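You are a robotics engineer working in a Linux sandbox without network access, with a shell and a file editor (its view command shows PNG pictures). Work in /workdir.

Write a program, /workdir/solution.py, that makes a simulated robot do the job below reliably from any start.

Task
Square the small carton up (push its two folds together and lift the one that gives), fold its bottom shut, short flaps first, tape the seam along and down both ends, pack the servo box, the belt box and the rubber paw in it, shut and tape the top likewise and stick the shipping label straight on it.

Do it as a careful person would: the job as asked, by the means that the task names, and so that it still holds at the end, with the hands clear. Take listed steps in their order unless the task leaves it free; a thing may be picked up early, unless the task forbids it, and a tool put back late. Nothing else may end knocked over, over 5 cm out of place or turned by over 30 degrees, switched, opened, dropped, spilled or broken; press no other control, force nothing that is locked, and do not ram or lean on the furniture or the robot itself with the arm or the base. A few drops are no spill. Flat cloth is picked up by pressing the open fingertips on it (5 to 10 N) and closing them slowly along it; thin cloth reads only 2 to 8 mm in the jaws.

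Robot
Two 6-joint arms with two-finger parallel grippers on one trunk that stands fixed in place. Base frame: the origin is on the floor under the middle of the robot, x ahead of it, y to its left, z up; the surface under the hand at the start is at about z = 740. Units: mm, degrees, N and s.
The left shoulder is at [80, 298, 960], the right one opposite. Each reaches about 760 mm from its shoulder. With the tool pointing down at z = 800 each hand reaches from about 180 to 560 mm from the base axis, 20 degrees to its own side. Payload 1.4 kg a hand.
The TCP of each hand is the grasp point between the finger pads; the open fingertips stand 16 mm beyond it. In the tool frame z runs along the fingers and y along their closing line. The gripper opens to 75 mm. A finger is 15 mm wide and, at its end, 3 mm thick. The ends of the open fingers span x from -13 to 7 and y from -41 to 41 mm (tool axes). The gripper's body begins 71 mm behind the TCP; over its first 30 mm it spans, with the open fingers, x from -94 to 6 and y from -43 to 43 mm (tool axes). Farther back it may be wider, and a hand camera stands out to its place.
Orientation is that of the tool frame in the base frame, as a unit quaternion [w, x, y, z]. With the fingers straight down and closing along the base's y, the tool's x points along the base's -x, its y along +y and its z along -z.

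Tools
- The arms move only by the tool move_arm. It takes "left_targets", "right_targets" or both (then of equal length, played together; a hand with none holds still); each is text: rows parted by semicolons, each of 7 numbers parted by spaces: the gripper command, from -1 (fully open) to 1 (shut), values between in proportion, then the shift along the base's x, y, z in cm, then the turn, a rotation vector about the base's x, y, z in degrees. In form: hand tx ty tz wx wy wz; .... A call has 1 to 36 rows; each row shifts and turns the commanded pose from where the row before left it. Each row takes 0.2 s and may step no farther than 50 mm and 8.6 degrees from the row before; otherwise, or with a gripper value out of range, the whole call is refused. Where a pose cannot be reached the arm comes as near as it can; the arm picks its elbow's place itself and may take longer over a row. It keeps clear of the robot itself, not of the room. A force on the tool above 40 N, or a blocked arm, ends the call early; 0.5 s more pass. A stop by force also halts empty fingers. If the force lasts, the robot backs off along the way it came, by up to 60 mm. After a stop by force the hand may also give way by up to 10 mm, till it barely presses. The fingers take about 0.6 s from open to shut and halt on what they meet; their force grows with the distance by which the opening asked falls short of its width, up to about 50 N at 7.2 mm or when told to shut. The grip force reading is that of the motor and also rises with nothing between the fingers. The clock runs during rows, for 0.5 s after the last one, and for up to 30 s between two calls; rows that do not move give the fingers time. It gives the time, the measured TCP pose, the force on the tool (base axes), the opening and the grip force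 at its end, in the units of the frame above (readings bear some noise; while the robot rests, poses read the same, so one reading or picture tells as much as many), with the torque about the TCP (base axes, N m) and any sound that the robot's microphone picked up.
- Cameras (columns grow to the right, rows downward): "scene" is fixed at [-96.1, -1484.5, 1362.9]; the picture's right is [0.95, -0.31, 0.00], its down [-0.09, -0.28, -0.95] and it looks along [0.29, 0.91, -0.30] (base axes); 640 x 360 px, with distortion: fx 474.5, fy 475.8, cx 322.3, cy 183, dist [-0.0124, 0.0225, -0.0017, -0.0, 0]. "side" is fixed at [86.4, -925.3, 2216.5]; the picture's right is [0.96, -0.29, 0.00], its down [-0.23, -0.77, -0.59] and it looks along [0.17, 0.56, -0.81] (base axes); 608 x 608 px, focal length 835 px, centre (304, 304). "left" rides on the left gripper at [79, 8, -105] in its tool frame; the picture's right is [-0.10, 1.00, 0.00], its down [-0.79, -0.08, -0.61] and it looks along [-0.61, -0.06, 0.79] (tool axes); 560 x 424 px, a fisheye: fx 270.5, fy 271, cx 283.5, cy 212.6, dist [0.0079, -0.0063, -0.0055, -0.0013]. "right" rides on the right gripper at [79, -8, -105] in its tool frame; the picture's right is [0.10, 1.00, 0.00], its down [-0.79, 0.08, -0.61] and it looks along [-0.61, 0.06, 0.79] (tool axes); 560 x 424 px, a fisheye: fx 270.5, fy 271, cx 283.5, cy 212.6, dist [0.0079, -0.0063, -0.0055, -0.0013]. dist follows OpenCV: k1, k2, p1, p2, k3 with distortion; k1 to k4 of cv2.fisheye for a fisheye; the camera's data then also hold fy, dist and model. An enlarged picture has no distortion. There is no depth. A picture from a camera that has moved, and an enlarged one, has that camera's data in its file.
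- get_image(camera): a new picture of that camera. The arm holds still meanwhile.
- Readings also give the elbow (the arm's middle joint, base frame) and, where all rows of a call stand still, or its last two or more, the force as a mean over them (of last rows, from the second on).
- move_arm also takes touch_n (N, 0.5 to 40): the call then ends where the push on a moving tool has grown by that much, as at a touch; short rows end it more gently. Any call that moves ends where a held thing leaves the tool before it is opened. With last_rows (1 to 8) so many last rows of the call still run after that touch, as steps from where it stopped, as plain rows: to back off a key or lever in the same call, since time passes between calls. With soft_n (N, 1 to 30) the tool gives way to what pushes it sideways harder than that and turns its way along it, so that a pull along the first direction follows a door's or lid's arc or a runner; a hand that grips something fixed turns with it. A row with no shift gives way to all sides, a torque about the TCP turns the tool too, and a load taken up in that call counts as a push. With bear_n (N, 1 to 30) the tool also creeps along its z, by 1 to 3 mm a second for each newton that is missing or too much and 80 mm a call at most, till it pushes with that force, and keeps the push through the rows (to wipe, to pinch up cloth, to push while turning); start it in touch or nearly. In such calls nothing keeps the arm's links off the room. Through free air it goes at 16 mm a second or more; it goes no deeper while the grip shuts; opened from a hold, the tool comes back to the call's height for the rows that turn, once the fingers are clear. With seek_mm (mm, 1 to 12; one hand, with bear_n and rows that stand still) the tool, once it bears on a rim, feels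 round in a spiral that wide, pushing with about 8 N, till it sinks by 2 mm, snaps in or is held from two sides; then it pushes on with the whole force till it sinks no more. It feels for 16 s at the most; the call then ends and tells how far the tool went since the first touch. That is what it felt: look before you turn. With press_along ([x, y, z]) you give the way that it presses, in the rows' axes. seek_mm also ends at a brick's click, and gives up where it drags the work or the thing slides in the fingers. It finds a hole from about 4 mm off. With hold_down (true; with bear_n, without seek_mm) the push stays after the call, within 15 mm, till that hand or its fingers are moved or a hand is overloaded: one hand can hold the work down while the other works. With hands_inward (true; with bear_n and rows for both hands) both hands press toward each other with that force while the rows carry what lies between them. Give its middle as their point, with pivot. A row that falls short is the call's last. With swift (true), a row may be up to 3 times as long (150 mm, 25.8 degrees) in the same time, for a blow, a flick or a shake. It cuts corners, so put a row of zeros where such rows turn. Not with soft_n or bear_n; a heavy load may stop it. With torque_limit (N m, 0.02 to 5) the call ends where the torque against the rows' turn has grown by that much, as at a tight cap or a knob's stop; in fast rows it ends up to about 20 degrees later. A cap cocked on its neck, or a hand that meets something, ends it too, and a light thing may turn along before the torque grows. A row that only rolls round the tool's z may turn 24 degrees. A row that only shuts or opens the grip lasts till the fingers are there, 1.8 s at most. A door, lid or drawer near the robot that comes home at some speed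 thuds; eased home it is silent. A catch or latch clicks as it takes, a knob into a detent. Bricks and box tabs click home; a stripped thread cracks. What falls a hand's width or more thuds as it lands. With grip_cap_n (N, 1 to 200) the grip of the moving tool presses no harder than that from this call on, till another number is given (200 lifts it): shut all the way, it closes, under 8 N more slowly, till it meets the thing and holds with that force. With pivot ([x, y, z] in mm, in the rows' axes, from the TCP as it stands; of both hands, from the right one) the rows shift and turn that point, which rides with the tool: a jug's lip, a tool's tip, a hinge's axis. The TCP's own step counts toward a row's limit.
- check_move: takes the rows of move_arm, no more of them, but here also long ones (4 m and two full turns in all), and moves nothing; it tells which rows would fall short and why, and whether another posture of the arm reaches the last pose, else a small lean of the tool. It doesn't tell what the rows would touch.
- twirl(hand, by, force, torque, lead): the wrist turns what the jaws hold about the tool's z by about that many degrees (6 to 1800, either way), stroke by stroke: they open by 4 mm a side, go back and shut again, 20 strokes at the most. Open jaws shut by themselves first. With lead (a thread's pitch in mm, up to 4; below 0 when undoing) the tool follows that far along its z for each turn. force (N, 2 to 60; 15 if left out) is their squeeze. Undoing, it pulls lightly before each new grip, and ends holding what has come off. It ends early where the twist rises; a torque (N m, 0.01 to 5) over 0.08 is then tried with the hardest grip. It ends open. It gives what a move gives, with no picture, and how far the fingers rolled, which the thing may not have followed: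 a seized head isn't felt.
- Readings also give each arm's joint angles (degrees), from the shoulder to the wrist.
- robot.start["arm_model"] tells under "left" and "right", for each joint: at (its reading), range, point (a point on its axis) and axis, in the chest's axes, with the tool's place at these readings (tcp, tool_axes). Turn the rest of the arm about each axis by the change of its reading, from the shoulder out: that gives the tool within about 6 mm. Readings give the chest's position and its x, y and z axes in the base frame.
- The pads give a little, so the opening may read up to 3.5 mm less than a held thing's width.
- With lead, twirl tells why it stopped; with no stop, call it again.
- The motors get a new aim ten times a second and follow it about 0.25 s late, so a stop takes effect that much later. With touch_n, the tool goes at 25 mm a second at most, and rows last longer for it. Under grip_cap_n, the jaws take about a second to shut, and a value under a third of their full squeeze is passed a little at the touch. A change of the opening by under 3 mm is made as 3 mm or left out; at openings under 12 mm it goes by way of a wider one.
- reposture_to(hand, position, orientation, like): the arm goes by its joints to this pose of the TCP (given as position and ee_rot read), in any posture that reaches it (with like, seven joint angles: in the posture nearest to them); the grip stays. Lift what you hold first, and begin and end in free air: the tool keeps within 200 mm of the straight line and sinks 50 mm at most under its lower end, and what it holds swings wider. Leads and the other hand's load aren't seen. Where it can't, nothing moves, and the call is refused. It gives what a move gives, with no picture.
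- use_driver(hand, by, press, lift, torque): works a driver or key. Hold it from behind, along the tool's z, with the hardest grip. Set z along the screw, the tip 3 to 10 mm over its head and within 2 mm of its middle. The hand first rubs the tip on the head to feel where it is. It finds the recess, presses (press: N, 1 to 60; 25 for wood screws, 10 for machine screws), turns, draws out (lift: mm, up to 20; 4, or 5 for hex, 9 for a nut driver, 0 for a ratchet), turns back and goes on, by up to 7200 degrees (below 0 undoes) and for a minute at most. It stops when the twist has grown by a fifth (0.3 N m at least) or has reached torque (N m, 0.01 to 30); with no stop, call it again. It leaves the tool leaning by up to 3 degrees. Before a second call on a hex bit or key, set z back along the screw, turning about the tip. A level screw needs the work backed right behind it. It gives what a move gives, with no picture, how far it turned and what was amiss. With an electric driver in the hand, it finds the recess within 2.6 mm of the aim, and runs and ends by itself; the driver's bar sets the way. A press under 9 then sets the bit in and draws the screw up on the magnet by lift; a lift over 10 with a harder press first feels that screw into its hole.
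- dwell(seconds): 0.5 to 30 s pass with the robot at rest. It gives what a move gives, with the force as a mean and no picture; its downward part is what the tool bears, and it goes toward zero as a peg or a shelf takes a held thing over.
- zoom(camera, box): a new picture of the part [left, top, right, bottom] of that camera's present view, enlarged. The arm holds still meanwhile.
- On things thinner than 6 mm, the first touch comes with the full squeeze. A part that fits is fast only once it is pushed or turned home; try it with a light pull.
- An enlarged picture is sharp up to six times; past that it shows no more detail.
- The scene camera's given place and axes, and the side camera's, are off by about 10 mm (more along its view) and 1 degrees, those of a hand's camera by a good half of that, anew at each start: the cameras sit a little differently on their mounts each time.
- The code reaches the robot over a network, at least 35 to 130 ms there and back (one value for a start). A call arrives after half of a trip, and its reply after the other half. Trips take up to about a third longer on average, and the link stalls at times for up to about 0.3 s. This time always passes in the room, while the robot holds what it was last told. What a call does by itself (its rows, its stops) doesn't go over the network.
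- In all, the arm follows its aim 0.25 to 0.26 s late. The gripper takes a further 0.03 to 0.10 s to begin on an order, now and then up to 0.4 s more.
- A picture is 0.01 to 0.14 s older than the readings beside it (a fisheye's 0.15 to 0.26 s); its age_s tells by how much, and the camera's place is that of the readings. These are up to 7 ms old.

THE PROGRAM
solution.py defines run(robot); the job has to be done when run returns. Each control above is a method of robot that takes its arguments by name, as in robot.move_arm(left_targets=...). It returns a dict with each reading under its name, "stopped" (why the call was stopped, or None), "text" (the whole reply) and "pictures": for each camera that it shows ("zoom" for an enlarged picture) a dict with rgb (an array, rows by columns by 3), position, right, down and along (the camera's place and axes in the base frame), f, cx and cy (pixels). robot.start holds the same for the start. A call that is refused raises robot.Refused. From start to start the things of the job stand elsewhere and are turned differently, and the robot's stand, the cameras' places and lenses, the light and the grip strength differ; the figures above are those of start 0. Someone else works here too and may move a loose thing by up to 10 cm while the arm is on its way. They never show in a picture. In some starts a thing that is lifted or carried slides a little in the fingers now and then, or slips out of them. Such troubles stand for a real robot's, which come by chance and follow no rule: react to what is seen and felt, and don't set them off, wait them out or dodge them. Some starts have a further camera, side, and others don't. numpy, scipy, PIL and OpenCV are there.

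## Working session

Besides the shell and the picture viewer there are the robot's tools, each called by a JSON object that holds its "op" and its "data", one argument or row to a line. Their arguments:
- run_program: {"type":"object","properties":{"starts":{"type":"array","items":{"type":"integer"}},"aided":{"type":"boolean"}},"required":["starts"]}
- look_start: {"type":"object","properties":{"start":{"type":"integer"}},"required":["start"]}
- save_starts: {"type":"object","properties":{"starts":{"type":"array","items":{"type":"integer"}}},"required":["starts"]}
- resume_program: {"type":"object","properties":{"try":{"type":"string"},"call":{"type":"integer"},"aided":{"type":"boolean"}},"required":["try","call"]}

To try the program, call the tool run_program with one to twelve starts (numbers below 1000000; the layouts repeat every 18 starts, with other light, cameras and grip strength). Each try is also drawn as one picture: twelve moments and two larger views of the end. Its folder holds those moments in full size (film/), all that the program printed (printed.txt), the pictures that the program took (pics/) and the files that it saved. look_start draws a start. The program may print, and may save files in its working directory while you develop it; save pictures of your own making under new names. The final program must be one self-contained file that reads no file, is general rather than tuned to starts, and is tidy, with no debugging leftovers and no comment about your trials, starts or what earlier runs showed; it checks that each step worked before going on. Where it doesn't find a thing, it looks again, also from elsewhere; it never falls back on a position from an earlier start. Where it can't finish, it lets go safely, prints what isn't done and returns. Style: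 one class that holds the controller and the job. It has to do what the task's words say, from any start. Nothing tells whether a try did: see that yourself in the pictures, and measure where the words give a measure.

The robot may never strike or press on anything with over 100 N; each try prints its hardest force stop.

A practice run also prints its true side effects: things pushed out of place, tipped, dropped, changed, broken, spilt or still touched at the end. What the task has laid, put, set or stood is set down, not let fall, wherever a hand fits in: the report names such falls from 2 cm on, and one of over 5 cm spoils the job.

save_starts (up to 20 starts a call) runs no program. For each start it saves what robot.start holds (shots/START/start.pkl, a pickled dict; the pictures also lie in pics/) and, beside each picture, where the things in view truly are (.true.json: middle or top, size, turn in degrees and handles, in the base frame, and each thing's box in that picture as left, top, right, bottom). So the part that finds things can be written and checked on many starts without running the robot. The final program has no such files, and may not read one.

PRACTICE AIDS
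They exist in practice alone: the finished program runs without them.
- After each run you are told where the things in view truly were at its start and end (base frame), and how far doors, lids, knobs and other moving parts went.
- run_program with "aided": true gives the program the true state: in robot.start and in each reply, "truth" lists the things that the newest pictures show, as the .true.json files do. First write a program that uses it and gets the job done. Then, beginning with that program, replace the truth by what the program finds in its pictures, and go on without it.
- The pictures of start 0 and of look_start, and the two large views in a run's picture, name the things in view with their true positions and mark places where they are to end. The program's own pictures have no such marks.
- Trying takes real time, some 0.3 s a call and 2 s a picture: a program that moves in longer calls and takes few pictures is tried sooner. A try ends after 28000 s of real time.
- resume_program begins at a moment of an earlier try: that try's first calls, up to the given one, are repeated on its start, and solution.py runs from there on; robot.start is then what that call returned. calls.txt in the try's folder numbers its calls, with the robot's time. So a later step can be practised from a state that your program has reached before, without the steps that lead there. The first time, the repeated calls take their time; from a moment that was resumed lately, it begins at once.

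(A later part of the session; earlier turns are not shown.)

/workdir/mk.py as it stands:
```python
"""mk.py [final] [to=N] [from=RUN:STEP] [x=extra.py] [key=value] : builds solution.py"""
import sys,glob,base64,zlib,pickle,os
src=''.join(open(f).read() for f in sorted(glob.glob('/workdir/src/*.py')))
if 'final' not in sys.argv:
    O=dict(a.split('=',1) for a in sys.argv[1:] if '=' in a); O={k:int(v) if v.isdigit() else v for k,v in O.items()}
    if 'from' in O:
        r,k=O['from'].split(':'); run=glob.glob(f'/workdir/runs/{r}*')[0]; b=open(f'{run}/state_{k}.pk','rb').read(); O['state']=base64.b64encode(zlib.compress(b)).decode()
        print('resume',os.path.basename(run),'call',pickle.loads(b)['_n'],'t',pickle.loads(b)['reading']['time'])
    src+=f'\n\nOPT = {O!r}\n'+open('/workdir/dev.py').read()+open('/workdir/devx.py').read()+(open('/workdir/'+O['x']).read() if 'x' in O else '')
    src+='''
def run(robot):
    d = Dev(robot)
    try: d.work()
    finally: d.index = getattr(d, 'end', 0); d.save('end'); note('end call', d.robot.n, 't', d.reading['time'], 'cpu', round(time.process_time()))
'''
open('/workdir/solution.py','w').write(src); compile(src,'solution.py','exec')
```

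```bash
cd /workdir && cp -r src old/src_092 && python3 mk.py final && sed -n 330,806p src/f_job.py
```

```text
    def swing_tube(self):
        """Turn the lying tube on the bench, so that the right hand has room to reach into it."""
        carton = self.carton
        line = at(carton_frame(carton), (WIDTH / 2 - 17) * cosd(carton.wall), 0, WIDTH * sind(carton.wall) - 10)
        self.shift_carton(np.r_[line, carton.yaw], np.r_[self.bench + (-5, 5), -48])

    def carry(self, lean, course):
        """Pinch the short flap at +x and take the carton through rows of x, y, yaw, roll and lift, to stand at the last."""
        carton, shear = self.carton, spin(Z, self.carton.wall - 90)
        reach = 74 if carton.lying else 62
        point = (LENGTH + CARD) / 2 * X + shear @ vec(-reach * sind(carton.flaps[1]), -22, HINGES[1] + reach)

        def aim(x, y, yaw, roll, lift, back=0, lean=lean):
            height = middle_height(carton) * cosd(roll) + (WIDTH / 2 + CARD) * sind(roll)
            body = Pose(vec(x, y, TABLE + height + lift), spin(Z, yaw) @ spin(X, roll))
            return Aim(at(body, *point), body.R @ shear @ axes(mix(-Z, -Y, lean), -Y), back * Z)
        start = (*carton[:3], 90 * carton.lying)
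        self.opening['right'] = 40
        self.travel(right=aim(*start, 70 * carton.lying, 55))
        self.settle(turn_gain=0.7, right=aim(*start, 0, 45))
        self.settle(3, 12, right=aim(*start, 0))
        pinched = 1.2 < self.grip('right', SHUT) < 6
        if pinched:
            start = course[-1][:4]
            self.carton = Carton(*start[:3], *carton[3:5], False, carton.shut)
            self.drive(gain=0, right=[aim(*row) for row in course])
            self.drive(5, gain=0, right=aim(*start, 1))
        self.grip('right', 30)
        self.drive(15, gain=0, right=aim(*start, 1, 55, min(lean, 5) if pinched else lean))

    def stand_up(self):
        """Roll the lying carton up, so that the end to be worked on is on top."""
        def roll():
            start, goal = vec(*self.carton[:3]), np.r_[self.bench - (8, 12), PACK_YAW if self.carton.shut else -150]
            self.carry(32, [(*start + share * (goal - start), angle, lift)
                            for share, angle, lift in ((0.06, 75, 10), (0.45, 45, 22), (0.75, 20, 22), (1, 0, 16))])
        self.insist(lambda: not self.carton.lying, lambda: self.swing_tube() if self.carton.yaw < -60 else roll(), tries=5)

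    def turn_to(self, place, yaw, within):
        """Bring the standing carton to a place and a heading: by a short flap while that stands up, else clasped."""
        def turn():
            start, goal = vec(*self.carton[:3]), np.r_[place, yaw - (self.carton.wall - 90) / 2]
            if self.carton.flaps[1] < 20:
                self.carry(-15, [(*start + share * (goal - start), 0, 10) for share in (0, 0.25, 0.5, 0.75, 1)])
            else:
                self.shift_carton(np.insert(start, 2, TABLE + top_of(self.carton) - 22), goal)

        def is_there():
            return norm(place - self.carton[:2]) < 3.5 * within and abs(yaw - yaw_of(square_frame(self.carton))) < within
        self.insist(is_there, turn)

    def tip_over(self):
        """Tip the carton on to a long wall, sliding it back on its edge to make room."""
        self.turn_to(self.bench, WORK_YAW - 6, 6)
        frame, height = square_frame(self.carton), top_of(self.carton)
        slides = grid(np.arange(-20, 51, 10), np.arange(-200, -129, 10), 0)
        far_end = grid(np.linspace(-115, 115, 7), (130 + height, 155 + height), 0)
        room = on_map(self.free_room, at(frame, *np.moveaxis(slides[:, None] + far_end, -1, 0))).min(-1)
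        off_table = np.maximum(15 - on_map(self.edge_room, at(frame, *(slides + (-60, 77, 0)).T)), 0)
        too_near = np.maximum(240 - at(frame, *(slides + (-113, 8, 0)).T)[:, 0], 0)
        slide = slides[np.argmin(np.maximum(20 - room, 0) + off_table + 3 * too_near + norm(slides + 150 * Y) / 8)]
        x, y, _ = at(frame, *slide + (77 + middle_height(self.carton)) * Y)
        self.clasp([np.r_[at(frame, *vec(0, 77, up) + share * slide + spin(X, -angle) @ vec(0, -134, height - 17)), yaw_of(frame)]
                    for angle, share, up in ((0, 0, 0), (10, 0, 0), (15, 0.5, 0), (21, 1, 0), (30, 1, -3), (42, 1, -3),
                                             (55, 1, -3), (70, 1, -3), (82, 1, 0), (90, 1, 0))],
                   42, Carton(x, y, yaw_of(frame), 180 - self.carton.wall, np.zeros(4), True, True))

    # ----------------------------------------------------------------------------------------------------- folding

    def flap_aims(self, flaps, angles, radii=56, pushes=0, sinks=2, ups=0):
        """Aims for the shut fingertips of both hands on opposite flaps; they push inward, or outward if pushes < 0."""
        aims, frame = {}, square_frame(self.carton)
        for hand, (flap, angle, radius, push, sink, up) in zip(HANDS, np.broadcast(flaps, angles, radii, pushes, sinks, ups)):
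            hinge = crease(self.carton, flap)
            inward = hinge.R[:, 0]
            if flaps == SHORT:
                side, lean = frame.R[:, 1], np.interp(angle, (0, 100), (15, 6))
                out, aside = np.interp(angle, (0, 80, 120, 150, 175), (11, 16, 11, 2, -7)), 1.3 * lean - 42
            else:
                side, lean, aside = frame.R[:, 0], 35 if hand == 'left' else -10, 0
                out = np.interp(angle, (-10, 0, 80), (0, 0, 12) if hand == 'left' else (8, 20, 30))
            normal = mix(inward, -Z, angle)
            point = hinge.p + radius * mix(Z, inward, angle) - sink * normal + aside * side + (1 + up) * Z
            R = jaw_axes(np.tan(np.radians(out)) * inward + np.tan(np.radians(lean)) * side - Z, inward, -side)
            aims[hand] = Aim(point, R, force=push * normal)
        return aims

    def bend(self, flaps, angles, radii, pushes, sinks=2):
        """Push two flaps to angles, and harder while a hand falls short."""
        aims = self.flap_aims(flaps, angles, radii, pushes, sinks)
        for _ in range(3):
            if max(miss @ unit(aims[hand].force) for hand, miss in self.drive(**aims).items()) < 5:
                return

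    def leave_flaps(self, flaps, angles, radii, rest):
        """Let flaps spring back through the angles, take the hands away, and expect the flaps to rest at `rest`."""
        for angle in angles:
            self.lag = {hand: lag / 2 for hand, lag in self.lag.items()}
            self.drive(gain=0, **self.flap_aims(flaps, angle, radii, sinks=12))
        self.drive(15, gain=0, **self.flap_aims(flaps, angles[-1], radii, sinks=25, ups=100 - np.array(radii)))
        folds = self.carton.flaps.copy()
        folds[list(flaps)] = rest
        self.carton = self.carton._replace(flaps=folds)

    def spread(self):
        """Bend the long flaps outward, so that the short ones pass between them."""
        self.opening = {hand: SHUT for hand in HANDS}
        self.travel(**self.flap_aims(LONG, 26, 46, sinks=-5, ups=55))
        for angle, push in ((26, 0), (5, 0), (-10, -5), (-20, -6.5), (-28, -6.5)):
            self.bend(LONG, angle, 46, push, -5)
        self.drive(gain=0, **self.flap_aims(LONG, 8, 46, sinks=-5))
        self.drive(15, gain=0, **self.flap_aims(LONG, 8, 46, sinks=-5, ups=60))
        self.carton = self.carton._replace(flaps=np.r_[self.carton.flaps[:2], -5, -5])

    def fold(self, flaps, which):
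        """Fold one of two opposite flaps down.

        The carton is too light to stay put meanwhile, so the other hand backs it up: low on the other flap
        while that is still stiff, else on the wall below it.
        """
        def pair(folding, backing):
            return np.roll([folding, backing], which)
        now, other = self.carton.flaps[np.roll(flaps, which)]
        brace, low = (12, 32) if other < 15 else (0, -12)
        radii, start, push = pair(62, low), pair(now - 22, 0), CREASE_MOMENTS[flaps[which]] / 62
        self.opening = {hand: SHUT for hand in HANDS}
        self.travel(**self.flap_aims(flaps, start, radii, sinks=pair(2, 26), ups=pair(50, 100 - low)))
        self.drive(gain=0.7, **self.flap_aims(flaps, start, radii, sinks=pair(2, 20)))
        self.bend(flaps, pair(now, 0), radii, 1)
        for angle in np.linspace(now, 87, 2 + int(80 - now) // 14)[1:]:
            self.bend(flaps, pair(angle, brace * min(1, 1.6 * cosd(angle))), radii, pair(push, push * cosd(angle)))
        self.wait(3)
        self.leave_flaps(flaps, [pair(angle, 0) for angle in (65, 42)], radii, pair(48, other))

    def overfold(self):
        """Fold both short flaps far into the carton, so that they spring back no farther than to level."""
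        start = self.carton.flaps[:2].min()
        self.opening = {hand: SHUT for hand in HANDS}
        self.travel(**self.flap_aims(SHORT, start - 18, 48, ups=50))
        self.drive(gain=0.7, **self.flap_aims(SHORT, start - 18, 48))
        for angle in [*np.linspace(start + 8, 150, 7), 162, 172]:
            self.bend(SHORT, angle, 48, np.interp(angle - start, (0, 40), (1, 6)) * np.interp(angle, (90, 120), (0.9, 0.7)))
        self.wait(3)
        self.leave_flaps(SHORT, (150, 130, 110, 85, 60), 48, 98)

    def fold_pair(self, flaps):
        for which, flap in enumerate(flaps):
            self.insist(lambda: self.carton.flaps[flap] > 36, lambda: self.fold(flaps, which))

    def fold_short_flaps(self):
        self.spread()
        self.fold_pair(SHORT)
        least = iter((88, 86, 76, 70))
        self.insist(lambda: self.carton.flaps[:2].min() > next(least), self.overfold)

    def fold_long_flaps(self):
        self.turn_to(self.bench, TAPE_YAW - 3, 5)
        self.fold_pair(LONG)

    # ------------------------------------------------------------------------------------------------------ taping

    def press_shut(self):
        """Press both long flaps down with the left hand's two fingertips, and keep them so."""
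        frame, top = square_frame(self.carton), top_of(self.carton)
        R = jaw_axes(way(frame, 0.7, 0, -1), frame.R[:, 1], -frame.R[:, 0])
        self.opening['left'] = OPEN
        self.travel(left=Aim(at(frame, -40, 0, top + 80), R))
        self.settle(left=Aim(at(frame, -40, 0, top + 62), R))
        for height, force, opening in ((47, 0, OPEN), (30, 6, OPEN), (15, 10, 60), (5, 13, 38), (1, 15, 30)):
            self.opening['left'] = opening
            self.drive(gain=0.4, left=Aim(at(frame, -40, 0, top + height), R, force=-force * Z))
        self.carton = self.carton._replace(flaps=np.full(4, 90.0))

    def holding_aim(self, height, force=0):
        frame = square_frame(self.carton)
        return Aim(at(frame, -60, 55, top_of(self.carton) + height),
                   jaw_axes(way(frame, 0.45, -0.8, -1), frame.R[:, 1], -frame.R[:, 0]), force=-force * Z)

    def hold_flap(self):
        """Hold the carton by pressing the left hand on a flap, clear of the seam."""
        self.opening['left'] = SHUT
        self.drive(15, gain=0, left=self.holding_aim(25))
        for height, force in ((10, 0), (1, 8), (1, 14)):
            self.drive(gain=0.4, left=self.holding_aim(height, force))

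    def run_tape(self, held):
        """Roll the tape up the near end wall, along the seam and down the far wall, and cut it.

        Tells whether it went on in one piece: tape rips as it leaves the roll, and snaps where it parts.
        """
        frame, top, sounds = square_frame(self.carton), top_of(self.carton), set()

        def aim(x, z, lean, press=0, facing=0, drag=0):
            normal = frame.R @ mix(X, Z, facing)
            pose = Pose(at(frame, x, 0, top + z), frame.R @ spin(-Y, lean) @ stack(-Z, X, -Y))
            return self.gun_aim(held, pose, ROLLER, drag * frame.R @ mix(Z, -X, facing) - press * normal, 1, normal * bool(press))

        def roll(*where, step=5, gain=0.5, **how):
            self.drive(step, 4, gain, gain, right=aim(*where, **how))
            sounds.update(re.findall('rip|snap', self.heard))

        def stick(*where, **how):
            for press in (3, 5, 6, 7):
                roll(*where, press, **how)
                if 'rip' in self.heard:
                    break
            return max(press, 5) + 1
        self.travel(right=aim(165, 10, -5))
        held = self.gun_in_hand(held)
        for x, gain in ((145, 0.7), (135, 0.5), (130, 0.3)):
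            roll(x, -39, -5, step=10, gain=gain)
        free = self.lag['right'][:3].copy()
        press = stick(120, -39, -5)
        for z in (-30, -21, -14):
            roll(118, z, -5, press, drag=1.5)
        if 'rip' not in sounds:
            raise RuntimeError('the tape does not take hold')
        roll(118, -7, -5, 2, gain=0)
        self.lag['right'][:3] = free
        roll(114, 12, -5, gain=0, drag=1)
        roll(96, 12, -5, gain=0.3, facing=90, drag=1)
        roll(94, 7, -5, 9, 90, 1)
        roll(75, 7, -5, 9, 90, 2)
        self.withdraw('left', back=0, up=24)
        self.hold_flap()
        for x, lean in ((50, 8), (22, 20), (-8, 32), (-40, 42), (-70, 50), (-90, 52), (-100, 52)):
            roll(x, 7, lean, 9, 90, 2, step=8)
        self.lag['right'][:3] = free
        roll(-104, 11, 52, gain=0)
        roll(-130, 11, 52, gain=0.3, facing=90, drag=1)
        for x, z in ((-132, -15), (-128, -17)):
            roll(x, z, 52, gain=0.3, facing=180, drag=1)
        press = stick(-122, -18, 52, facing=180, drag=1)
        roll(-122, -31, 52, press, 180, 2)
        whole = 'snap' not in sounds
        roll(-122, -44, 52, press, 180, 2)
        for lean in range(47, 20, -5):
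            roll(-122, -44, lean, 3, 180)
            if 'snap' in self.heard:
                break
        roll(-142, -41, lean, step=10, gain=0)
        self.withdraw('left', up=60)
        self.travel(left=HOME)
        roll(-150, 45, lean, step=12, gain=0)
        return whole

    def tape(self):
        def once():
            nonlocal whole
            self.park_gun()
            self.turn_to(self.bench, TAPE_YAW, 8)
            self.press_shut()
            self.see_carton()
            self.take_gun(TAPE_GRIP, HOIST)
            self.drive(15, gain=0, right=[self.gun_at(TAPE_GRIP, *stage) for stage in
                                          ((self.gun, 5), (self.gun, 20), (HOIST, 20), (HOIST, 120))])
            whole = self.run_tape(TAPE_GRIP)
            self.bring_gun_back(TAPE_GRIP, HOIST)
        whole = False
        self.insist(lambda: whole and self.sealed, once, lambda: (self.see_gun(), self.see_tape()), tries=4)

    # ----------------------------------------------------------------------------------------------------- packing

    def item_aim(self, frame, grip, height):
        """The aim that holds a thing `height` above where it would lie in this frame."""
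        return Aim(at(frame, grip.offset, 0, 24 + height),
                   frame.R @ spin(X, grip.tilt) @ spin(Y, grip.lean) @ axes(-Z, X), ZERO)

    def berth_of(self, thing):
        """Where a thing goes in the carton. The paw goes on the servo box, or beside it if that lies too far off."""
        berth = BERTHS[thing.name]
        if thing is not PAW:
            return berth
        aside = (local(square_frame(self.carton), self.sights[SERVO.name].p) - berth.p) * (X + Y)
        if abs(aside[0]) < 32:
            return berth._replace(p=berth.p + np.clip(aside, -12, 12))
        x = -np.sign(aside[0]) * max(56 - abs(aside[0]), 0)
        return berth._replace(p=berth.p + (x, 0, -28), lean=berth.lean - x / 3)

    def berth_way(self, berth):
        """Aims that lead from above the carton down between its flaps to a berth."""
        frame, (x, y, z) = square_frame(self.carton), berth.p
        return [self.item_aim(Pose(at(frame, x, share * y, 0), frame.R), berth._replace(tilt=share * berth.tilt), height)
                for height, share in ((208, 0.3), (136, 0.4), (86, 0.7), (34 + z / 2 + 8, 1), (z, 1))]

    def choose_grip(self, thing):
        """From which side and how aslant to take a thing, so that the arm keeps off its limits, the feeder and the carton.
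        Only right beside the feeder may the hand also tilt sideways."""
        sight, berth, label = self.sights[thing.name], BERTHS[thing.name], self.sights[LABEL.name]
        boxes = Box(at(label, 13, 0, -38), label.R, vec(73, 60, 38)), carton_box(self.carton)

        def rated(turn, lean, tilt):
            frame, grip = Pose(sight.p, sight.R @ spin(Z, turn)), berth._replace(lean=lean, tilt=tilt)
            q, margins = zip(*[inverse('left', Pose(*self.item_aim(frame, grip, height)[:2])) for height in (0, 50, 110)])
            rooms = [box_gap(box, *self.spheres('left', np.array(q))).min() for box in boxes]
            strain = abs(lean - berth.lean) / 3 + abs(tilt) / 3
            return min(2 * min(margins), *rooms, 25) + min(margins) / 20 - strain, rooms[0], frame, grip
        for tilts in ((0,), (-10, 0, 10)):
            choices = grid(np.arange(0, 360, 30 if thing is PAW else 180), np.arange(-18, berth.lean + 26, 2), tilts)
            _, off_feeder, frame, grip = max((rated(*choice) for choice in choices), key=lambda rating: rating[0])
            if off_feeder > 3:
                break
        return frame, grip

    def take_item(self, thing):
        """Grip a thing across its width, after a last look from close by."""
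        self.opening['left'] = thing.size[1] + 21
        frame, grip = self.choose_grip(thing)
        self.travel(left=self.item_aim(frame, grip, 110))
        self.settle(4, turn_gain=0.7, left=self.item_aim(frame, grip, 90))
        if not self.spot(self.picture('left'), thing, frame.p, 25):
            raise RuntimeError(f'the {thing.name} is no longer where it was')
        sight = self.sights[thing.name]
        frame = Pose(sight.p, frame.R @ spin(Z, (thing is not PAW) * wrap(yaw_of(sight) - yaw_of(frame), 180)))
        self.settle(turn_gain=0.7, left=self.item_aim(frame, grip, 42))
        self.lower('left', [self.item_aim(frame, grip, height) for height in (10, 0)])
        if np.abs(self.grip('left', SHUT, grip_cap_n=22) + 1.5 - vec(*thing.size[1:])).min() > 6:
            raise RuntimeError(f'the {thing.name} is not in the jaws')
        spheres = local(self.item_aim(frame, grip, 0), at(frame, vec(-1, 0, 1) * (sight.size[0] / 2 - 20), 0, 16))
        self.carries('left', np.c_[spheres, np.full(3, 28)],
                     lambda: self.set_down([self.item_aim(frame, grip, height) for height in (110, 40, 0)]))
        self.drive(12, gain=0, left=[self.item_aim(frame, grip, height) for height in (10, 110)])

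    def set_down(self, aims):
        """Lower what the left hand holds through these aims, let go of it at the last, and come up the same way."""
        self.travel(left=aims[0])
        self.settle(3, left=aims[0])
        for aim in aims[1:-1]:
            self.drive(gain=0.7, left=aim)
        self.drive(8, gain=0, left=aims[-1])
        self.carries('left', ())
        self.grip('left', self.width('left') + 13, grip_cap_n=200)
        self.drive(gain=0, left=aims[-2::-1])

    def is_packed(self, thing):
        return (np.abs(local(square_frame(self.carton), self.sights[thing.name].p)[:2]) < (LENGTH / 2, WIDTH / 2)).all()

    def pack(self, thing):
        def put_in():
            berth, frame = self.berth_of(thing), square_frame(self.carton)
            self.take_item(thing)
            self.set_down(self.berth_way(berth))
            self.sights[thing.name] = Sight(at(frame, *berth.p), frame.R, thing.size)

        def look():
            inside = at(square_frame(self.carton), vec(0, -60, 40), 0, 0)[:, :2]
            self.see_thing(thing, BOARD, [(390, 280), (420, 370), (380, 190), *inside, (400, 450), (460, 230), (340, 120)])
        self.travel(right=HOME)
        look()
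        self.insist(lambda: self.is_packed(thing), put_in, look, tries=5)

    def pack_all(self):
        self.see_label()
        while self.to_pack:
            self.pack(self.to_pack[0])
            del self.to_pack[0]
            self.see_carton()

    # --------------------------------------------------------------------------------------------------- the label

    def label_aim(self, frame, x, z, pitch=30):
        return Aim(at(frame, x, 0, z), frame.R @ axes(mix(X, -Z, pitch), Y) @ spin(Y, self.slant))

    def label_place(self):
        frame = square_frame(self.carton)
        return Pose(at(frame, 0, LABEL_Y, top_of(self.carton)), frame.R)

    def choose_slant(self, frame):
        """Choose how slantwise to take the label, so that the arm keeps off its limits and off the carton."""
        merits = {}
        for self.slant in range(-35, 21, 5):
            aims = [self.label_aim(frame, x, z) for x, z in ((-133, 95), (-75, 0), (-43, 0))]
            q, margins = zip(*[inverse('left', Pose(aim.p - aim.R @ TIP, aim.R)) for aim in aims])
            room = box_gap(carton_box(self.carton), *self.spheres('left', np.array(q))).min()
            merits[self.slant] = min(*margins, 10) + min(room, 30) / 2 - abs(self.slant) / 8
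        self.slant = max(merits, key=merits.get)

    def take_label(self):
        """Pinch the end of the label that stands out over the feeder, and peel the label off."""
        frame = self.sights[LABEL.name]
        self.opening['left'] = 30
        self.choose_slant(frame)
        self.travel(left=self.label_aim(frame, -110, 85, 35))
        self.settle(3, turn_gain=0.7, left=self.label_aim(frame, -95, 25))
        frame = self.label_on_feeder(frame)
        if frame is None:
            raise RuntimeError('the label is no longer where it was')
        self.settle(1.5, turn_gain=0.7, left=self.label_aim(frame, -75, 0))
        self.settle(1.5, 8, 0.7, left=self.label_aim(frame, -43, 0))
        self.grip('left', SHUT)
        self.drive(6, gain=0, left=[self.label_aim(frame, x, z) for x, z in ((-47, 14), (-93, 45), (-133, 95))])
        hanging = at(frame, *vec([25, -18, -12], [25, 18, -12], [62, -18, -46], [62, 18, -46]).T)
        self.carries('left', np.c_[local(self.label_aim(frame, 0, 0), hanging) + TIP, np.full(4, 26)], self.lay_label)

    def lay_label(self):
        """Lay the label down from its hanging end on, press it on with the right hand, and rub it down."""
        place = self.label_place()
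        R = axes(way(place, -0.3, 0.45, -1), -place.R[:, 0])

        def finger(x, y, z, force=0):
            return Aim(at(place, x, y, z), R, force=-force * Z)
        self.opening['right'] = SHUT
        self.travel(left=self.label_aim(place, -17, 105), right=finger(100, -20, 75))
        self.settle(1.5, turn_gain=0.8, left=self.label_aim(place, -17, 85))
        self.drive(8, turn_gain=0.5, left=self.label_aim(place, -17, 70))
        for angle in (36, 28, 18, 10, 4):
            pitch = min(30, 20 + angle / 2)
            self.drive(6, gain=0.4, left=self.label_aim(place, 57 - 99.5 * cosd(angle), 99.5 * sind(angle), pitch))
        for x, z, force in ((25, 25, 0), (18, 8, 0), (18, 0, 6)):
            self.drive(gain=0.4 * (force == 0), right=finger(x, 0, z, force))
        self.carries('left', ())
        self.sights[LABEL.name] = Sight(*place, LABEL.size)
        self.grip('left', 11)
        self.drive(6, gain=0, left=[self.label_aim(place, x, z, 22) for x, z in ((-62, 12), (-92, 37), (-110, 90))])
        self.travel(left=self.holding_aim(60))
        self.hold_flap()
        strokes = [(-50, 0, 0, 5), (50, 0, 0, 5)]
        for y in (17, -25):
            strokes += [(50, y, 18), (-50, y, 18), (-50, y, 0, 5), (50, y, 0, 5)]
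        self.drive(12, gain=0, right=[finger(*where) for where in strokes])
        self.withdraw(*HANDS, back=0, up=70)

    def stick_label(self):
        def is_on():
            return norm(self.sights[LABEL.name].p - self.label_place().p) < 45

        def stick():
            self.turn_to(self.bench, WORK_YAW - 6, 6)
            self.take_label()
            self.lay_label()

        def look():
            self.see_carton()
            place = self.label_place().p
            if not (is_on() and any(self.spot(self.look('left', place, bearing, 75, 300), LABEL, place, 80)
                                    for bearing in (130, 200, 70))):
                self.see_label()
        self.see_label()
        self.insist(is_on, stick, look, tries=4)
        skew = wrap(yaw_of(self.sights[LABEL.name]) - yaw_of(self.label_place()), 180)
        if abs(skew) > 6:
            raise RuntimeError(f'it sticks {abs(skew):.0f} degrees askew')

    # ----------------------------------------------------------------------------------------------------- the job

    def steps(self):
        def shut(end):
            return [(f'turn the carton to shut its {end}', lambda: self.turn_to(self.bench, WORK_YAW, 6)),
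                    (f'fold the short flaps of the {end}', self.fold_short_flaps),
                    (f'fold the long flaps of the {end}', self.fold_long_flaps),
                    (f'tape the {end}', self.tape)]
        return [('survey the table', self.survey), ('lay the tape gun ready', self.park_gun),
                ('lay the flat carton out', self.lay_out), ('square the carton up', self.square_up),
                ('stand it on its top', self.stand_up), *shut('bottom'),
                ('tip the carton over', lambda: self.insist(lambda: self.carton.lying, self.tip_over)),
                ('stand it on its bottom', self.stand_up), ('turn it for packing', lambda: self.turn_to(self.dock, PACK_YAW, 5)),
                ('pack the servo box, the belt box and the rubber paw', self.pack_all), *shut('top'),
                ('stick the label on', self.stick_label), ('put the tape gun back', self.return_gun)]

    def work(self):
        """Take the steps in their order. A step that fails is tried once more, after a fresh look."""
        steps = self.steps()
        for number, (_, step) in enumerate(steps):
            def again():
                if number:
                    self.see_gun()
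                    self.see_carton()
                step()
            if not self.attempt(step) and (self.held or not self.attempt(again)):
                print(f'Not done: {"; ".join(name for name, _ in steps[number:])}.')
                return
        print('The carton is packed, taped and labelled.')


def run(robot):
    Packer(robot).work()
```

{"op": "run_program", "data": {
  "starts": [120,121,122,123,124,125,126,127,128,129]
}}

```text
start 120: the program ran to its end; ended at 1397 s after 531 calls; force stops 0; side effects: none; picture: runs/092_start120/film.png
truly, at the start (base frame, mm): servo box middle [426.0, 326.0, 764.0], turned -92.0 degrees; small carton inside top [462.0, -74.0, 818.0], turned -90.0 degrees; belt box middle [503.0, 267.0, 761.0], turned -97.0 degrees; rubber paw middle [419.0, 222.0, 764.0], turned 85.0 degrees; shipping label middle [645.0, 190.0, 815.0], turned -92.0 degrees; small carton left bottom flap middle [422.0, -39.0, 748.0], turned to 0.0 degrees (shut 90.0, open 0.0); small carton front bottom flap middle [418.0, -74.0, 742.0], turned to 0.0 degrees (shut 90.0, open 0.0); small carton back bottom flap middle [417.0, -224.0, 751.0], turned to 0.0 degrees (shut 90.0, open 0.0); small carton left wall middle [504.0, -39.0, 748.0], turned to 2.0 degrees (shut 90.0, open 0.0); order board middle [459.0, 270.0, 744.0], turned -95.0 degrees; small carton right bottom flap middle [421.0, -259.0, 744.0], turned to -0.0 degrees (shut 90.0, open 0.0); small carton back wall middle [504.0, -224.0, 751.0], turned to 178.0 degrees (shut 90.0, open 0.0); small carton left top flap middle [587.0, -39.0, 748.0], turned to 0.0 degrees (shut 90.0, open 0.0); small carton right wall middle [504.0, -259.0, 744.0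], turned to 2.0 degrees (shut 90.0, open 0.0); small carton front top flap middle [590.0, -74.0, 742.0], turned to 0.0 degrees (shut 90.0, open 0.0); small carton back top flap middle [590.0, -224.0, 751.0], turned to 0.0 degrees (shut 90.0, open 0.0)
truly, at the end (base frame, mm): small carton middle [441.0, -48.0, 864.0], turned -12.0 degrees; servo box middle [426.0, 326.0, 764.0], turned -92.0 degrees; small carton inside top [456.0, 27.0, 906.0], turned -12.0 degrees; belt box middle [503.0, 267.0, 761.0], turned -97.0 degrees; shipping label middle [645.0, 190.0, 815.0], turned -92.0 degrees; small carton left bottom flap middle [386.0, 40.0, 902.0], turned to 98.6 degrees (shut 90.0, open 0.0); small carton front bottom flap middle [448.0, -11.0, 912.0], turned to 90.4 degrees (shut 90.0, open 0.0); small carton left wall middle [350.0, 49.0, 864.0], turned to 87.4 degrees (shut 90.0, open 0.0); small carton back bottom flap middle [470.0, 64.0, 912.0], turned to 90.2 degrees (shut 90.0, open 0.0); small carton back wall middle [478.0, 101.0, 864.0], turned to 92.6 degrees (shut 90.0, open 0.0); small carton right bottom flap middle [532.0, 13.0, 904.0], turned to 95.9 degrees (shut 90.0, open 0.0); small carton left top flap middle [349.0, 49.0, 781.0], turned to -1.2 degrees (shut 90.0, open 0.0); small carton back top flap middle [477.0, 98.0, 778.0], turned to 4.7 degrees (shut 90.0, open 0.0); small carton front top flap middle [440.0, -49.0, 778.0], turned to -1.4 degrees (shut 90.0, open 0.0); small carton right wall middle [569.0, 4.0, 864.0], turned to 87.4 degrees (shut 90.0, open 0.0); order board middle [459.0, 270.0, 744.0], turned -95.0 degrees
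truly, parts that move: small carton left bottom flap turns from 90 (shut) to 0 (open) degrees: 0 at the start, 0 to 169.9 on the way, 98.6 at the end; small carton front bottom flap turns from 90 (shut) to 0 (open) degrees: 0 at the start, -20.6 to 90.6 on the way, 90.4 at the end; small carton back bottom flap turns from 90 (shut) to 0 (open) degrees: 0 at the start, -12.7 to 90.5 on the way, 90.2 at the end; small carton left wall turns from 90 (shut) to 0 (open) degrees: 2 at the start, 2 to 135 on the way, 87.4 at the end; small carton right bottom flap turns from 90 (shut) to 0 (open) degrees: -0 at the start, -2 to 165.7 on the way, 95.9 at the end; small carton back wall turns from 90 (shut) to 0 (open) degrees: 178 at the start, 45 to 178 on the way, 92.6 at the end; small carton left top flap turns from 90 (shut) to 0 (open) degrees: 0 at the start, -1.2 to 0 on the way, -1.2 at the end; small carton right wall turns from 90 (shut) to 0 (open) degrees: 2 at the start, 2 to 135 on the way, 87.4 at the end
Trouble: 5 tries did not do it.
Trouble: 5 tries did not do it.
Not done: stand it on its bottom; turn it for packing; pack the servo box, the belt box and the rubber paw; turn the carton to shut its top; fold the short flaps of the top; fold the long flaps of the top; tape the top; stick the label on; put the tape gun back.

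start 121: the program ran to its end; ended at 1382 s after 462 calls; force stops 0; side effects: none; picture: runs/092_start121/film.png
truly, at the start (base frame, mm): small carton middle [450.0, -66.0, 742.0], turned -80.0 degrees; servo box middle [404.0, 185.0, 764.0], turned 78.0 degrees; small carton inside top [408.0, -73.0, 818.0], turned -80.0 degrees; belt box middle [338.0, 256.0, 761.0], turned 73.0 degrees; rubber paw middle [429.0, 286.0, 764.0], turned -105.0 degrees; shipping label middle [559.0, 215.0, 815.0], turned -64.0 degrees; small carton left bottom flap middle [363.0, -45.0, 748.0], turned to 0.0 degrees (shut 90.0, open 0.0); small carton front bottom flap middle [365.0, -81.0, 742.0], turned to 0.0 degrees (shut 90.0, open 0.0); small carton left wall middle [444.0, -31.0, 748.0], turned to 2.0 degrees (shut 90.0, open 0.0); shop rag middle [83.0, 772.0, 961.0], its own corners [[193.0, 658.0, 961.0], [199.0, 876.0, 961.0], [-21.0, 882.0, 961.0], [-27.0, 664.0, 961.0]], 100% lying open; small carton back bottom flap middle [391.0, -228.0, 751.0], turned to 0.0 degrees (shut 90.0, open 0.0); small carton right bottom flap middle [401.0, -262.0, 744.0], turned to -0.0 degrees (shut 90.0, open 0.0); small carton left top flap middle [525.0, -17.0, 748.0], turned to 0.0 degrees (shut 90.0, open 0.0); small carton back wall middle [476.0, -214.0, 751.0], turned to 178.0 degrees (shut 90.0, open 0.0); small carton front top flap middle [535.0, -51.0, 742.0], turned to 0.0 degrees (shut 90.0, open 0.0); top tool chest drawer middle [-100.0, 617.0, 872.0], slid to 0.0 (shut 0.0, open 375.0)
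truly, at the end (base frame, mm): small carton middle [383.0, -111.0, 864.0], turned -28.0 degrees; servo box middle [404.0, 185.0, 764.0], turned 78.0 degrees; small carton inside top [419.0, -43.0, 906.0], turned -28.0 degrees; belt box middle [338.0, 256.0, 761.0], turned 73.0 degrees; rubber paw middle [429.0, 286.0, 764.0], turned -105.0 degrees; shipping label middle [559.0, 215.0, 815.0], turned -64.0 degrees; small carton left bottom flap middle [356.0, -11.0, 902.0], turned to 99.3 degrees (shut 90.0, open 0.0); small carton back bottom flap middle [447.0, -5.0, 935.0], turned to 53.1 degrees (shut 90.0, open 0.0); small carton left wall middle [323.0, 8.0, 864.0], turned to 87.4 degrees (shut 90.0, open 0.0); small carton front bottom flap middle [398.0, -84.0, 935.0], turned to 53.4 degrees (shut 90.0, open 0.0); small carton back wall middle [461.0, 22.0, 864.0], turned to 92.6 degrees (shut 90.0, open 0.0); small carton right bottom flap middle [488.0, -77.0, 902.0], turned to 98.9 degrees (shut 90.0, open 0.0); small carton left top flap middle [323.0, 8.0, 782.0], turned to 0.5 degrees (shut 90.0, open 0.0); red tape gun middle [687.0, -436.0, 767.0], turned 98.0 degrees; small carton back top flap middle [460.0, 22.0, 778.0], turned to 0.9 degrees (shut 90.0, open 0.0); small carton right wall middle [521.0, -96.0, 864.0], turned to 87.4 degrees (shut 90.0, open 0.0)
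truly, parts that move: small carton left bottom flap turns from 90 (shut) to 0 (open) degrees: 0 at the start, 0 to 169.9 on the way, 99.3 at the end; small carton front bottom flap turns from 90 (shut) to 0 (open) degrees: 0 at the start, -20.1 to 90.5 on the way, 53.4 at the end; small carton left wall turns from 90 (shut) to 0 (open) degrees: 2 at the start, 2 to 135 on the way, 87.4 at the end; small carton back bottom flap turns from 90 (shut) to 0 (open) degrees: 0 at the start, -14 to 90.1 on the way, 53.1 at the end; small carton right bottom flap turns from 90 (shut) to 0 (open) degrees: -0 at the start, -0.9 to 170 on the way, 98.9 at the end; small carton left top flap turns from 90 (shut) to 0 (open) degrees: 0 at the start, 0 to 0.6 on the way, 0.5 at the end; small carton back wall turns from 90 (shut) to 0 (open) degrees: 178 at the start, 45 to 178 on the way, 92.6 at the end; small carton front top flap turns from 90 (shut) to 0 (open) degrees: 0 at the start, -1.5 to 3.8 on the way, 1.2 at the end
Trouble: a move ended early: the right hand has lost what it held.
Trouble: the right camera finds no place to look from.
Trouble: the right camera finds no place to look from.
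Trouble: the right camera finds no place to look from.
Trouble: the right camera finds no place to look from.
Trouble: the right camera finds no place to look from.
Not done: tape the bottom; tip the carton over; stand it on its bottom; turn it for packing; pack the servo box, the belt box and the rubber paw; turn the carton to shut its top; fold the short flaps of the top; fold the long flaps of the top; tape the top; stick the label on; put the tape gun back.

start 122: the program ran to its end; ended at 1879 s after 820 calls; force stops 0; side effects: none; picture: runs/092_start122/film.png
truly, at the start (base frame, mm): small carton middle [509.0, -70.0, 742.0], turned -68.0 degrees; servo box middle [378.0, 270.0, 764.0], turned -83.0 degrees; small carton inside top [470.0, -86.0, 818.0], turned -68.0 degrees; belt box middle [464.0, 225.0, 761.0], turned -88.0 degrees; rubber paw middle [388.0, 167.0, 764.0], turned 94.0 degrees; shipping label middle [567.0, 206.0, 815.0], turned -92.0 degrees; order board middle [420.0, 221.0, 744.0], turned -86.0 degrees; small carton left bottom flap middle [419.0, -69.0, 748.0], turned to 0.0 degrees (shut 90.0, open 0.0); small carton front bottom flap middle [429.0, -102.0, 742.0], turned to 0.0 degrees (shut 90.0, open 0.0); small carton left wall middle [495.0, -37.0, 748.0], turned to 2.0 degrees (shut 90.0, open 0.0); label feeder middle [593.0, 205.0, 777.0], turned -92.0 degrees; small carton back bottom flap middle [485.0, -241.0, 751.0], turned to 0.0 degrees (shut 90.0, open 0.0); small carton left top flap middle [571.0, -6.0, 748.0], turned to 0.0 degrees (shut 90.0, open 0.0); small carton right bottom flap middle [502.0, -272.0, 744.0], turned to -0.0 degrees (shut 90.0, open 0.0); small carton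 front top flap middle [588.0, -37.0, 742.0], turned to 0.0 degrees (shut 90.0, open 0.0); small carton back wall middle [565.0, -208.0, 751.0], turned to 178.0 degrees (shut 90.0, open 0.0)
truly, at the end (base frame, mm): small carton middle [499.0, -13.0, 790.0], turned -45.0 degrees; small carton inside top [445.0, -68.0, 748.0], turned -45.0 degrees; belt box middle [477.0, -46.0, 760.0], turned 128.0 degrees; shipping label middle [427.0, -90.0, 840.0], turned -134.0 degrees; small carton left top flap middle [396.0, -17.0, 828.0], turned to 99.2 degrees (shut 90.0, open 0.0); small carton front top flap middle [472.0, -40.0, 838.0], turned to 90.5 degrees (shut 90.0, open 0.0); small carton back top flap middle [423.0, -100.0, 838.0], turned to 90.3 degrees (shut 90.0, open 0.0); small carton left wall middle [368.0, 9.0, 790.0], turned to 87.4 degrees (shut 90.0, open 0.0); small carton right top flap middle [499.0, -123.0, 828.0], turned to 99.4 degrees (shut 90.0, open 0.0); small carton back wall middle [396.0, -127.0, 790.0], turned to 92.6 degrees (shut 90.0, open 0.0); small carton left bottom flap middle [396.0, -17.0, 745.0], turned to 89.7 degrees (shut 90.0, open 0.0); red tape gun middle [519.0, -418.0, 769.0], turned -8.0 degrees; small carton front bottom flap middle [472.0, -40.0, 742.0], turned to 90.0 degrees (shut 90.0, open 0.0); small carton back bottom flap middle [423.0, -100.0, 742.0], turned to 90.0 degrees (shut 90.0, open 0.0); small carton right wall middle [527.0, -148.0, 790.0], turned to 87.4 degrees (shut 90.0, open 0.0); order board middle [420.0, 221.0, 744.0], turned -86.0 degrees
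truly, parts that move: small carton left bottom flap turns from 90 (shut) to 0 (open) degrees: 0 at the start, 0 to 169 on the way, 89.7 at the end; small carton front bottom flap turns from 90 (shut) to 0 (open) degrees: 0 at the start, -19.2 to 90.6 on the way, 90 at the end; small carton left wall turns from 90 (shut) to 0 (open) degrees: 2 at the start, 2 to 135 on the way, 87.4 at the end; small carton back bottom flap turns from 90 (shut) to 0 (open) degrees: 0 at the start, -13.6 to 90.5 on the way, 90 at the end; small carton left top flap turns from 90 (shut) to 0 (open) degrees: 0 at the start, 0 to 168.4 on the way, 99.2 at the end; small carton right bottom flap turns from 90 (shut) to 0 (open) degrees: -0 at the start, -2.4 to 170.7 on the way, 89.7 at the end; small carton front top flap turns from 90 (shut) to 0 (open) degrees: 0 at the start, -15 to 90.5 on the way, 90.5 at the end; small carton back wall turns from 90 (shut) to 0 (open) degrees: 178 at the start, 45 to 178 on the way, 92.6 at the end
The carton is packed, taped and labelled.

start 123: the program ran to its end; ended at 1864 s after 806 calls; force stops 0; side effects: none; picture: runs/092_start123/film.png
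truly, at the start (base frame, mm): small carton middle [447.0, -85.0, 742.0], turned -97.0 degrees; servo box middle [377.0, 294.0, 764.0], turned -86.0 degrees; small carton inside top [406.0, -80.0, 818.0], turned -97.0 degrees; belt box middle [460.0, 244.0, 761.0], turned -91.0 degrees; rubber paw middle [381.0, 190.0, 764.0], turned 91.0 degrees; shipping label middle [586.0, 211.0, 815.0], turned -72.0 degrees; order board middle [416.0, 243.0, 744.0], turned -89.0 degrees; small carton left bottom flap middle [370.0, -40.0, 748.0], turned to 0.0 degrees (shut 90.0, open 0.0); small carton front bottom flap middle [362.0, -75.0, 742.0], turned to 0.0 degrees (shut 90.0, open 0.0); small carton left wall middle [452.0, -50.0, 748.0], turned to 2.0 degrees (shut 90.0, open 0.0); small carton back bottom flap middle [343.0, -223.0, 751.0], turned to 0.0 degrees (shut 90.0, open 0.0); small carton right bottom flap middle [343.0, -259.0, 744.0], turned to -0.0 degrees (shut 90.0, open 0.0); small carton back wall middle [429.0, -234.0, 751.0], turned to 178.0 degrees (shut 90.0, open 0.0); label feeder middle [610.0, 219.0, 777.0], turned -72.0 degrees; small carton left top flap middle [534.0, -61.0, 748.0], turned to 0.0 degrees (shut 90.0, open 0.0); small carton right wall middle [424.0, -269.0, 744.0], turned to 2.0 degrees (shut 90.0, open 0.0)
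truly, at the end (base frame, mm): small carton middle [483.0, -13.0, 790.0], turned -47.0 degrees; servo box middle [408.0, -85.0, 759.0], turned 133.0 degrees; small carton inside top [427.0, -65.0, 748.0], turned -47.0 degrees; belt box middle [455.0, -44.0, 760.0], turned -46.0 degrees; rubber paw middle [412.0, -82.0, 792.0], turned 165.0 degrees; shipping label middle [404.0, -86.0, 840.0], turned -137.0 degrees; small carton front top flap middle [455.0, -39.0, 838.0], turned to 90.5 degrees (shut 90.0, open 0.0); small carton left top flap middle [380.0, -12.0, 828.0], turned to 98.8 degrees (shut 90.0, open 0.0); small carton back top flap middle [403.0, -96.0, 838.0], turned to 90.2 degrees (shut 90.0, open 0.0); small carton right top flap middle [478.0, -123.0, 828.0], turned to 98.6 degrees (shut 90.0, open 0.0); small carton left wall middle [353.0, 15.0, 790.0], turned to 87.4 degrees (shut 90.0, open 0.0); small carton back wall middle [375.0, -122.0, 790.0], turned to 92.6 degrees (shut 90.0, open 0.0); red tape gun middle [463.0, -448.0, 769.0], turned 14.0 degrees; small carton left bottom flap middle [380.0, -12.0, 745.0], turned to 89.7 degrees (shut 90.0, open 0.0); small carton right wall middle [505.0, -150.0, 790.0], turned to 87.4 degrees (shut 90.0, open 0.0); small carton front bottom flap middle [455.0, -39.0, 742.0], turned to 90.0 degrees (shut 90.0, open 0.0)
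truly, parts that move: small carton left bottom flap turns from 90 (shut) to 0 (open) degrees: 0 at the start, 0 to 168.4 on the way, 89.7 at the end; small carton front bottom flap turns from 90 (shut) to 0 (open) degrees: 0 at the start, -20.3 to 90.6 on the way, 90 at the end; small carton left wall turns from 90 (shut) to 0 (open) degrees: 2 at the start, 2 to 135 on the way, 87.4 at the end; small carton back bottom flap turns from 90 (shut) to 0 (open) degrees: 0 at the start, -13.3 to 90.5 on the way, 90 at the end; small carton right bottom flap turns from 90 (shut) to 0 (open) degrees: -0 at the start, -2.8 to 169.8 on the way, 89.7 at the end; small carton back wall turns from 90 (shut) to 0 (open) degrees: 178 at the start, 45 to 178 on the way, 92.6 at the end; small carton left top flap turns from 90 (shut) to 0 (open) degrees: 0 at the start, 0 to 168.8 on the way, 98.8 at the end; small carton right wall turns from 90 (shut) to 0 (open) degrees: 2 at the start, 2 to 135 on the way, 87.4 at the end
The carton is packed, taped and labelled.

start 124: the program ran to its end; ended at 1935 s after 845 calls; force stops 0; side effects: none; picture: runs/092_start124/film.png
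truly, at the start (base frame, mm): small carton middle [433.0, 27.0, 742.0], turned -89.0 degrees; servo box middle [294.0, 316.0, 764.0], turned 7.0 degrees; small carton inside top [391.0, 25.0, 818.0], turned -89.0 degrees; belt box middle [340.0, 402.0, 761.0], turned 2.0 degrees; rubber paw middle [397.0, 326.0, 764.0], turned -176.0 degrees; shipping label middle [507.0, 308.0, 815.0], turned -87.0 degrees; small carton front bottom flap middle [347.0, 24.0, 742.0], turned to 0.0 degrees (shut 90.0, open 0.0); small carton left bottom flap middle [350.0, 60.0, 748.0], turned to 0.0 degrees (shut 90.0, open 0.0); small carton back bottom flap middle [350.0, -125.0, 751.0], turned to 0.0 degrees (shut 90.0, open 0.0); small carton left wall middle [432.0, 62.0, 748.0], turned to 2.0 degrees (shut 90.0, open 0.0); order board middle [343.0, 358.0, 744.0], turned 4.0 degrees; small carton back wall middle [437.0, -123.0, 751.0], turned to 178.0 degrees (shut 90.0, open 0.0); small carton left top flap middle [514.0, 64.0, 748.0], turned to 0.0 degrees (shut 90.0, open 0.0); small carton front top flap middle [519.0, 29.0, 742.0], turned to 0.0 degrees (shut 90.0, open 0.0); small carton back top flap middle [523.0, -121.0, 751.0], turned to 0.0 degrees (shut 90.0, open 0.0); label feeder middle [533.0, 310.0, 777.0], turned -87.0 degrees
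truly, at the end (base frame, mm): small carton middle [475.0, -22.0, 790.0], turned -45.0 degrees; servo box middle [407.0, -91.0, 759.0], turned 138.0 degrees; small carton inside top [421.0, -77.0, 748.0], turned -45.0 degrees; belt box middle [454.0, -49.0, 760.0], turned 136.0 degrees; rubber paw middle [420.0, -92.0, 792.0], turned -46.0 degrees; shipping label middle [410.0, -107.0, 840.0], turned -134.0 degrees; small carton back top flap middle [399.0, -109.0, 838.0], turned to 90.2 degrees (shut 90.0, open 0.0); small carton left top flap middle [372.0, -26.0, 829.0], turned to 98.3 degrees (shut 90.0, open 0.0); small carton front top flap middle [448.0, -50.0, 838.0], turned to 90.4 degrees (shut 90.0, open 0.0); small carton right top flap middle [475.0, -133.0, 829.0], turned to 98.3 degrees (shut 90.0, open 0.0); small carton back wall middle [372.0, -136.0, 790.0], turned to 92.6 degrees (shut 90.0, open 0.0); small carton left wall middle [344.0, -1.0, 790.0], turned to 87.4 degrees (shut 90.0, open 0.0); small carton left bottom flap middle [372.0, -26.0, 745.0], turned to 89.7 degrees (shut 90.0, open 0.0); small carton right wall middle [503.0, -158.0, 790.0], turned to 87.4 degrees (shut 90.0, open 0.0); small carton back bottom flap middle [399.0, -109.0, 742.0], turned to 90.0 degrees (shut 90.0, open 0.0); red tape gun middle [412.0, -387.0, 769.0], turned 3.0 degrees
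truly, parts that move: small carton front bottom flap turns from 90 (shut) to 0 (open) degrees: 0 at the start, -21.6 to 90.5 on the way, 90 at the end; small carton left bottom flap turns from 90 (shut) to 0 (open) degrees: 0 at the start, 0 to 166.7 on the way, 89.7 at the end; small carton back bottom flap turns from 90 (shut) to 0 (open) degrees: 0 at the start, -15 to 90.5 on the way, 90 at the end; small carton left wall turns from 90 (shut) to 0 (open) degrees: 2 at the start, 2 to 135 on the way, 87.4 at the end; small carton back wall turns from 90 (shut) to 0 (open) degrees: 178 at the start, 45 to 178 on the way, 92.6 at the end; small carton left top flap turns from 90 (shut) to 0 (open) degrees: 0 at the start, 0 to 167.5 on the way, 98.3 at the end; small carton front top flap turns from 90 (shut) to 0 (open) degrees: 0 at the start, -18 to 90.5 on the way, 90.4 at the end; small carton back top flap turns from 90 (shut) to 0 (open) degrees: 0 at the start, -23.7 to 90.5 on the way, 90.2 at the end
Trouble: a move ended early: stopped in row 2 (left hand): the arm was blocked (hand on something outside); the commanded pose is now the measured one.
The carton is packed, taped and labelled.

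start 125: the program ran to its end; ended at 1749 s after 807 calls; force stops 0; side effects: none; picture: runs/092_start125/film.png
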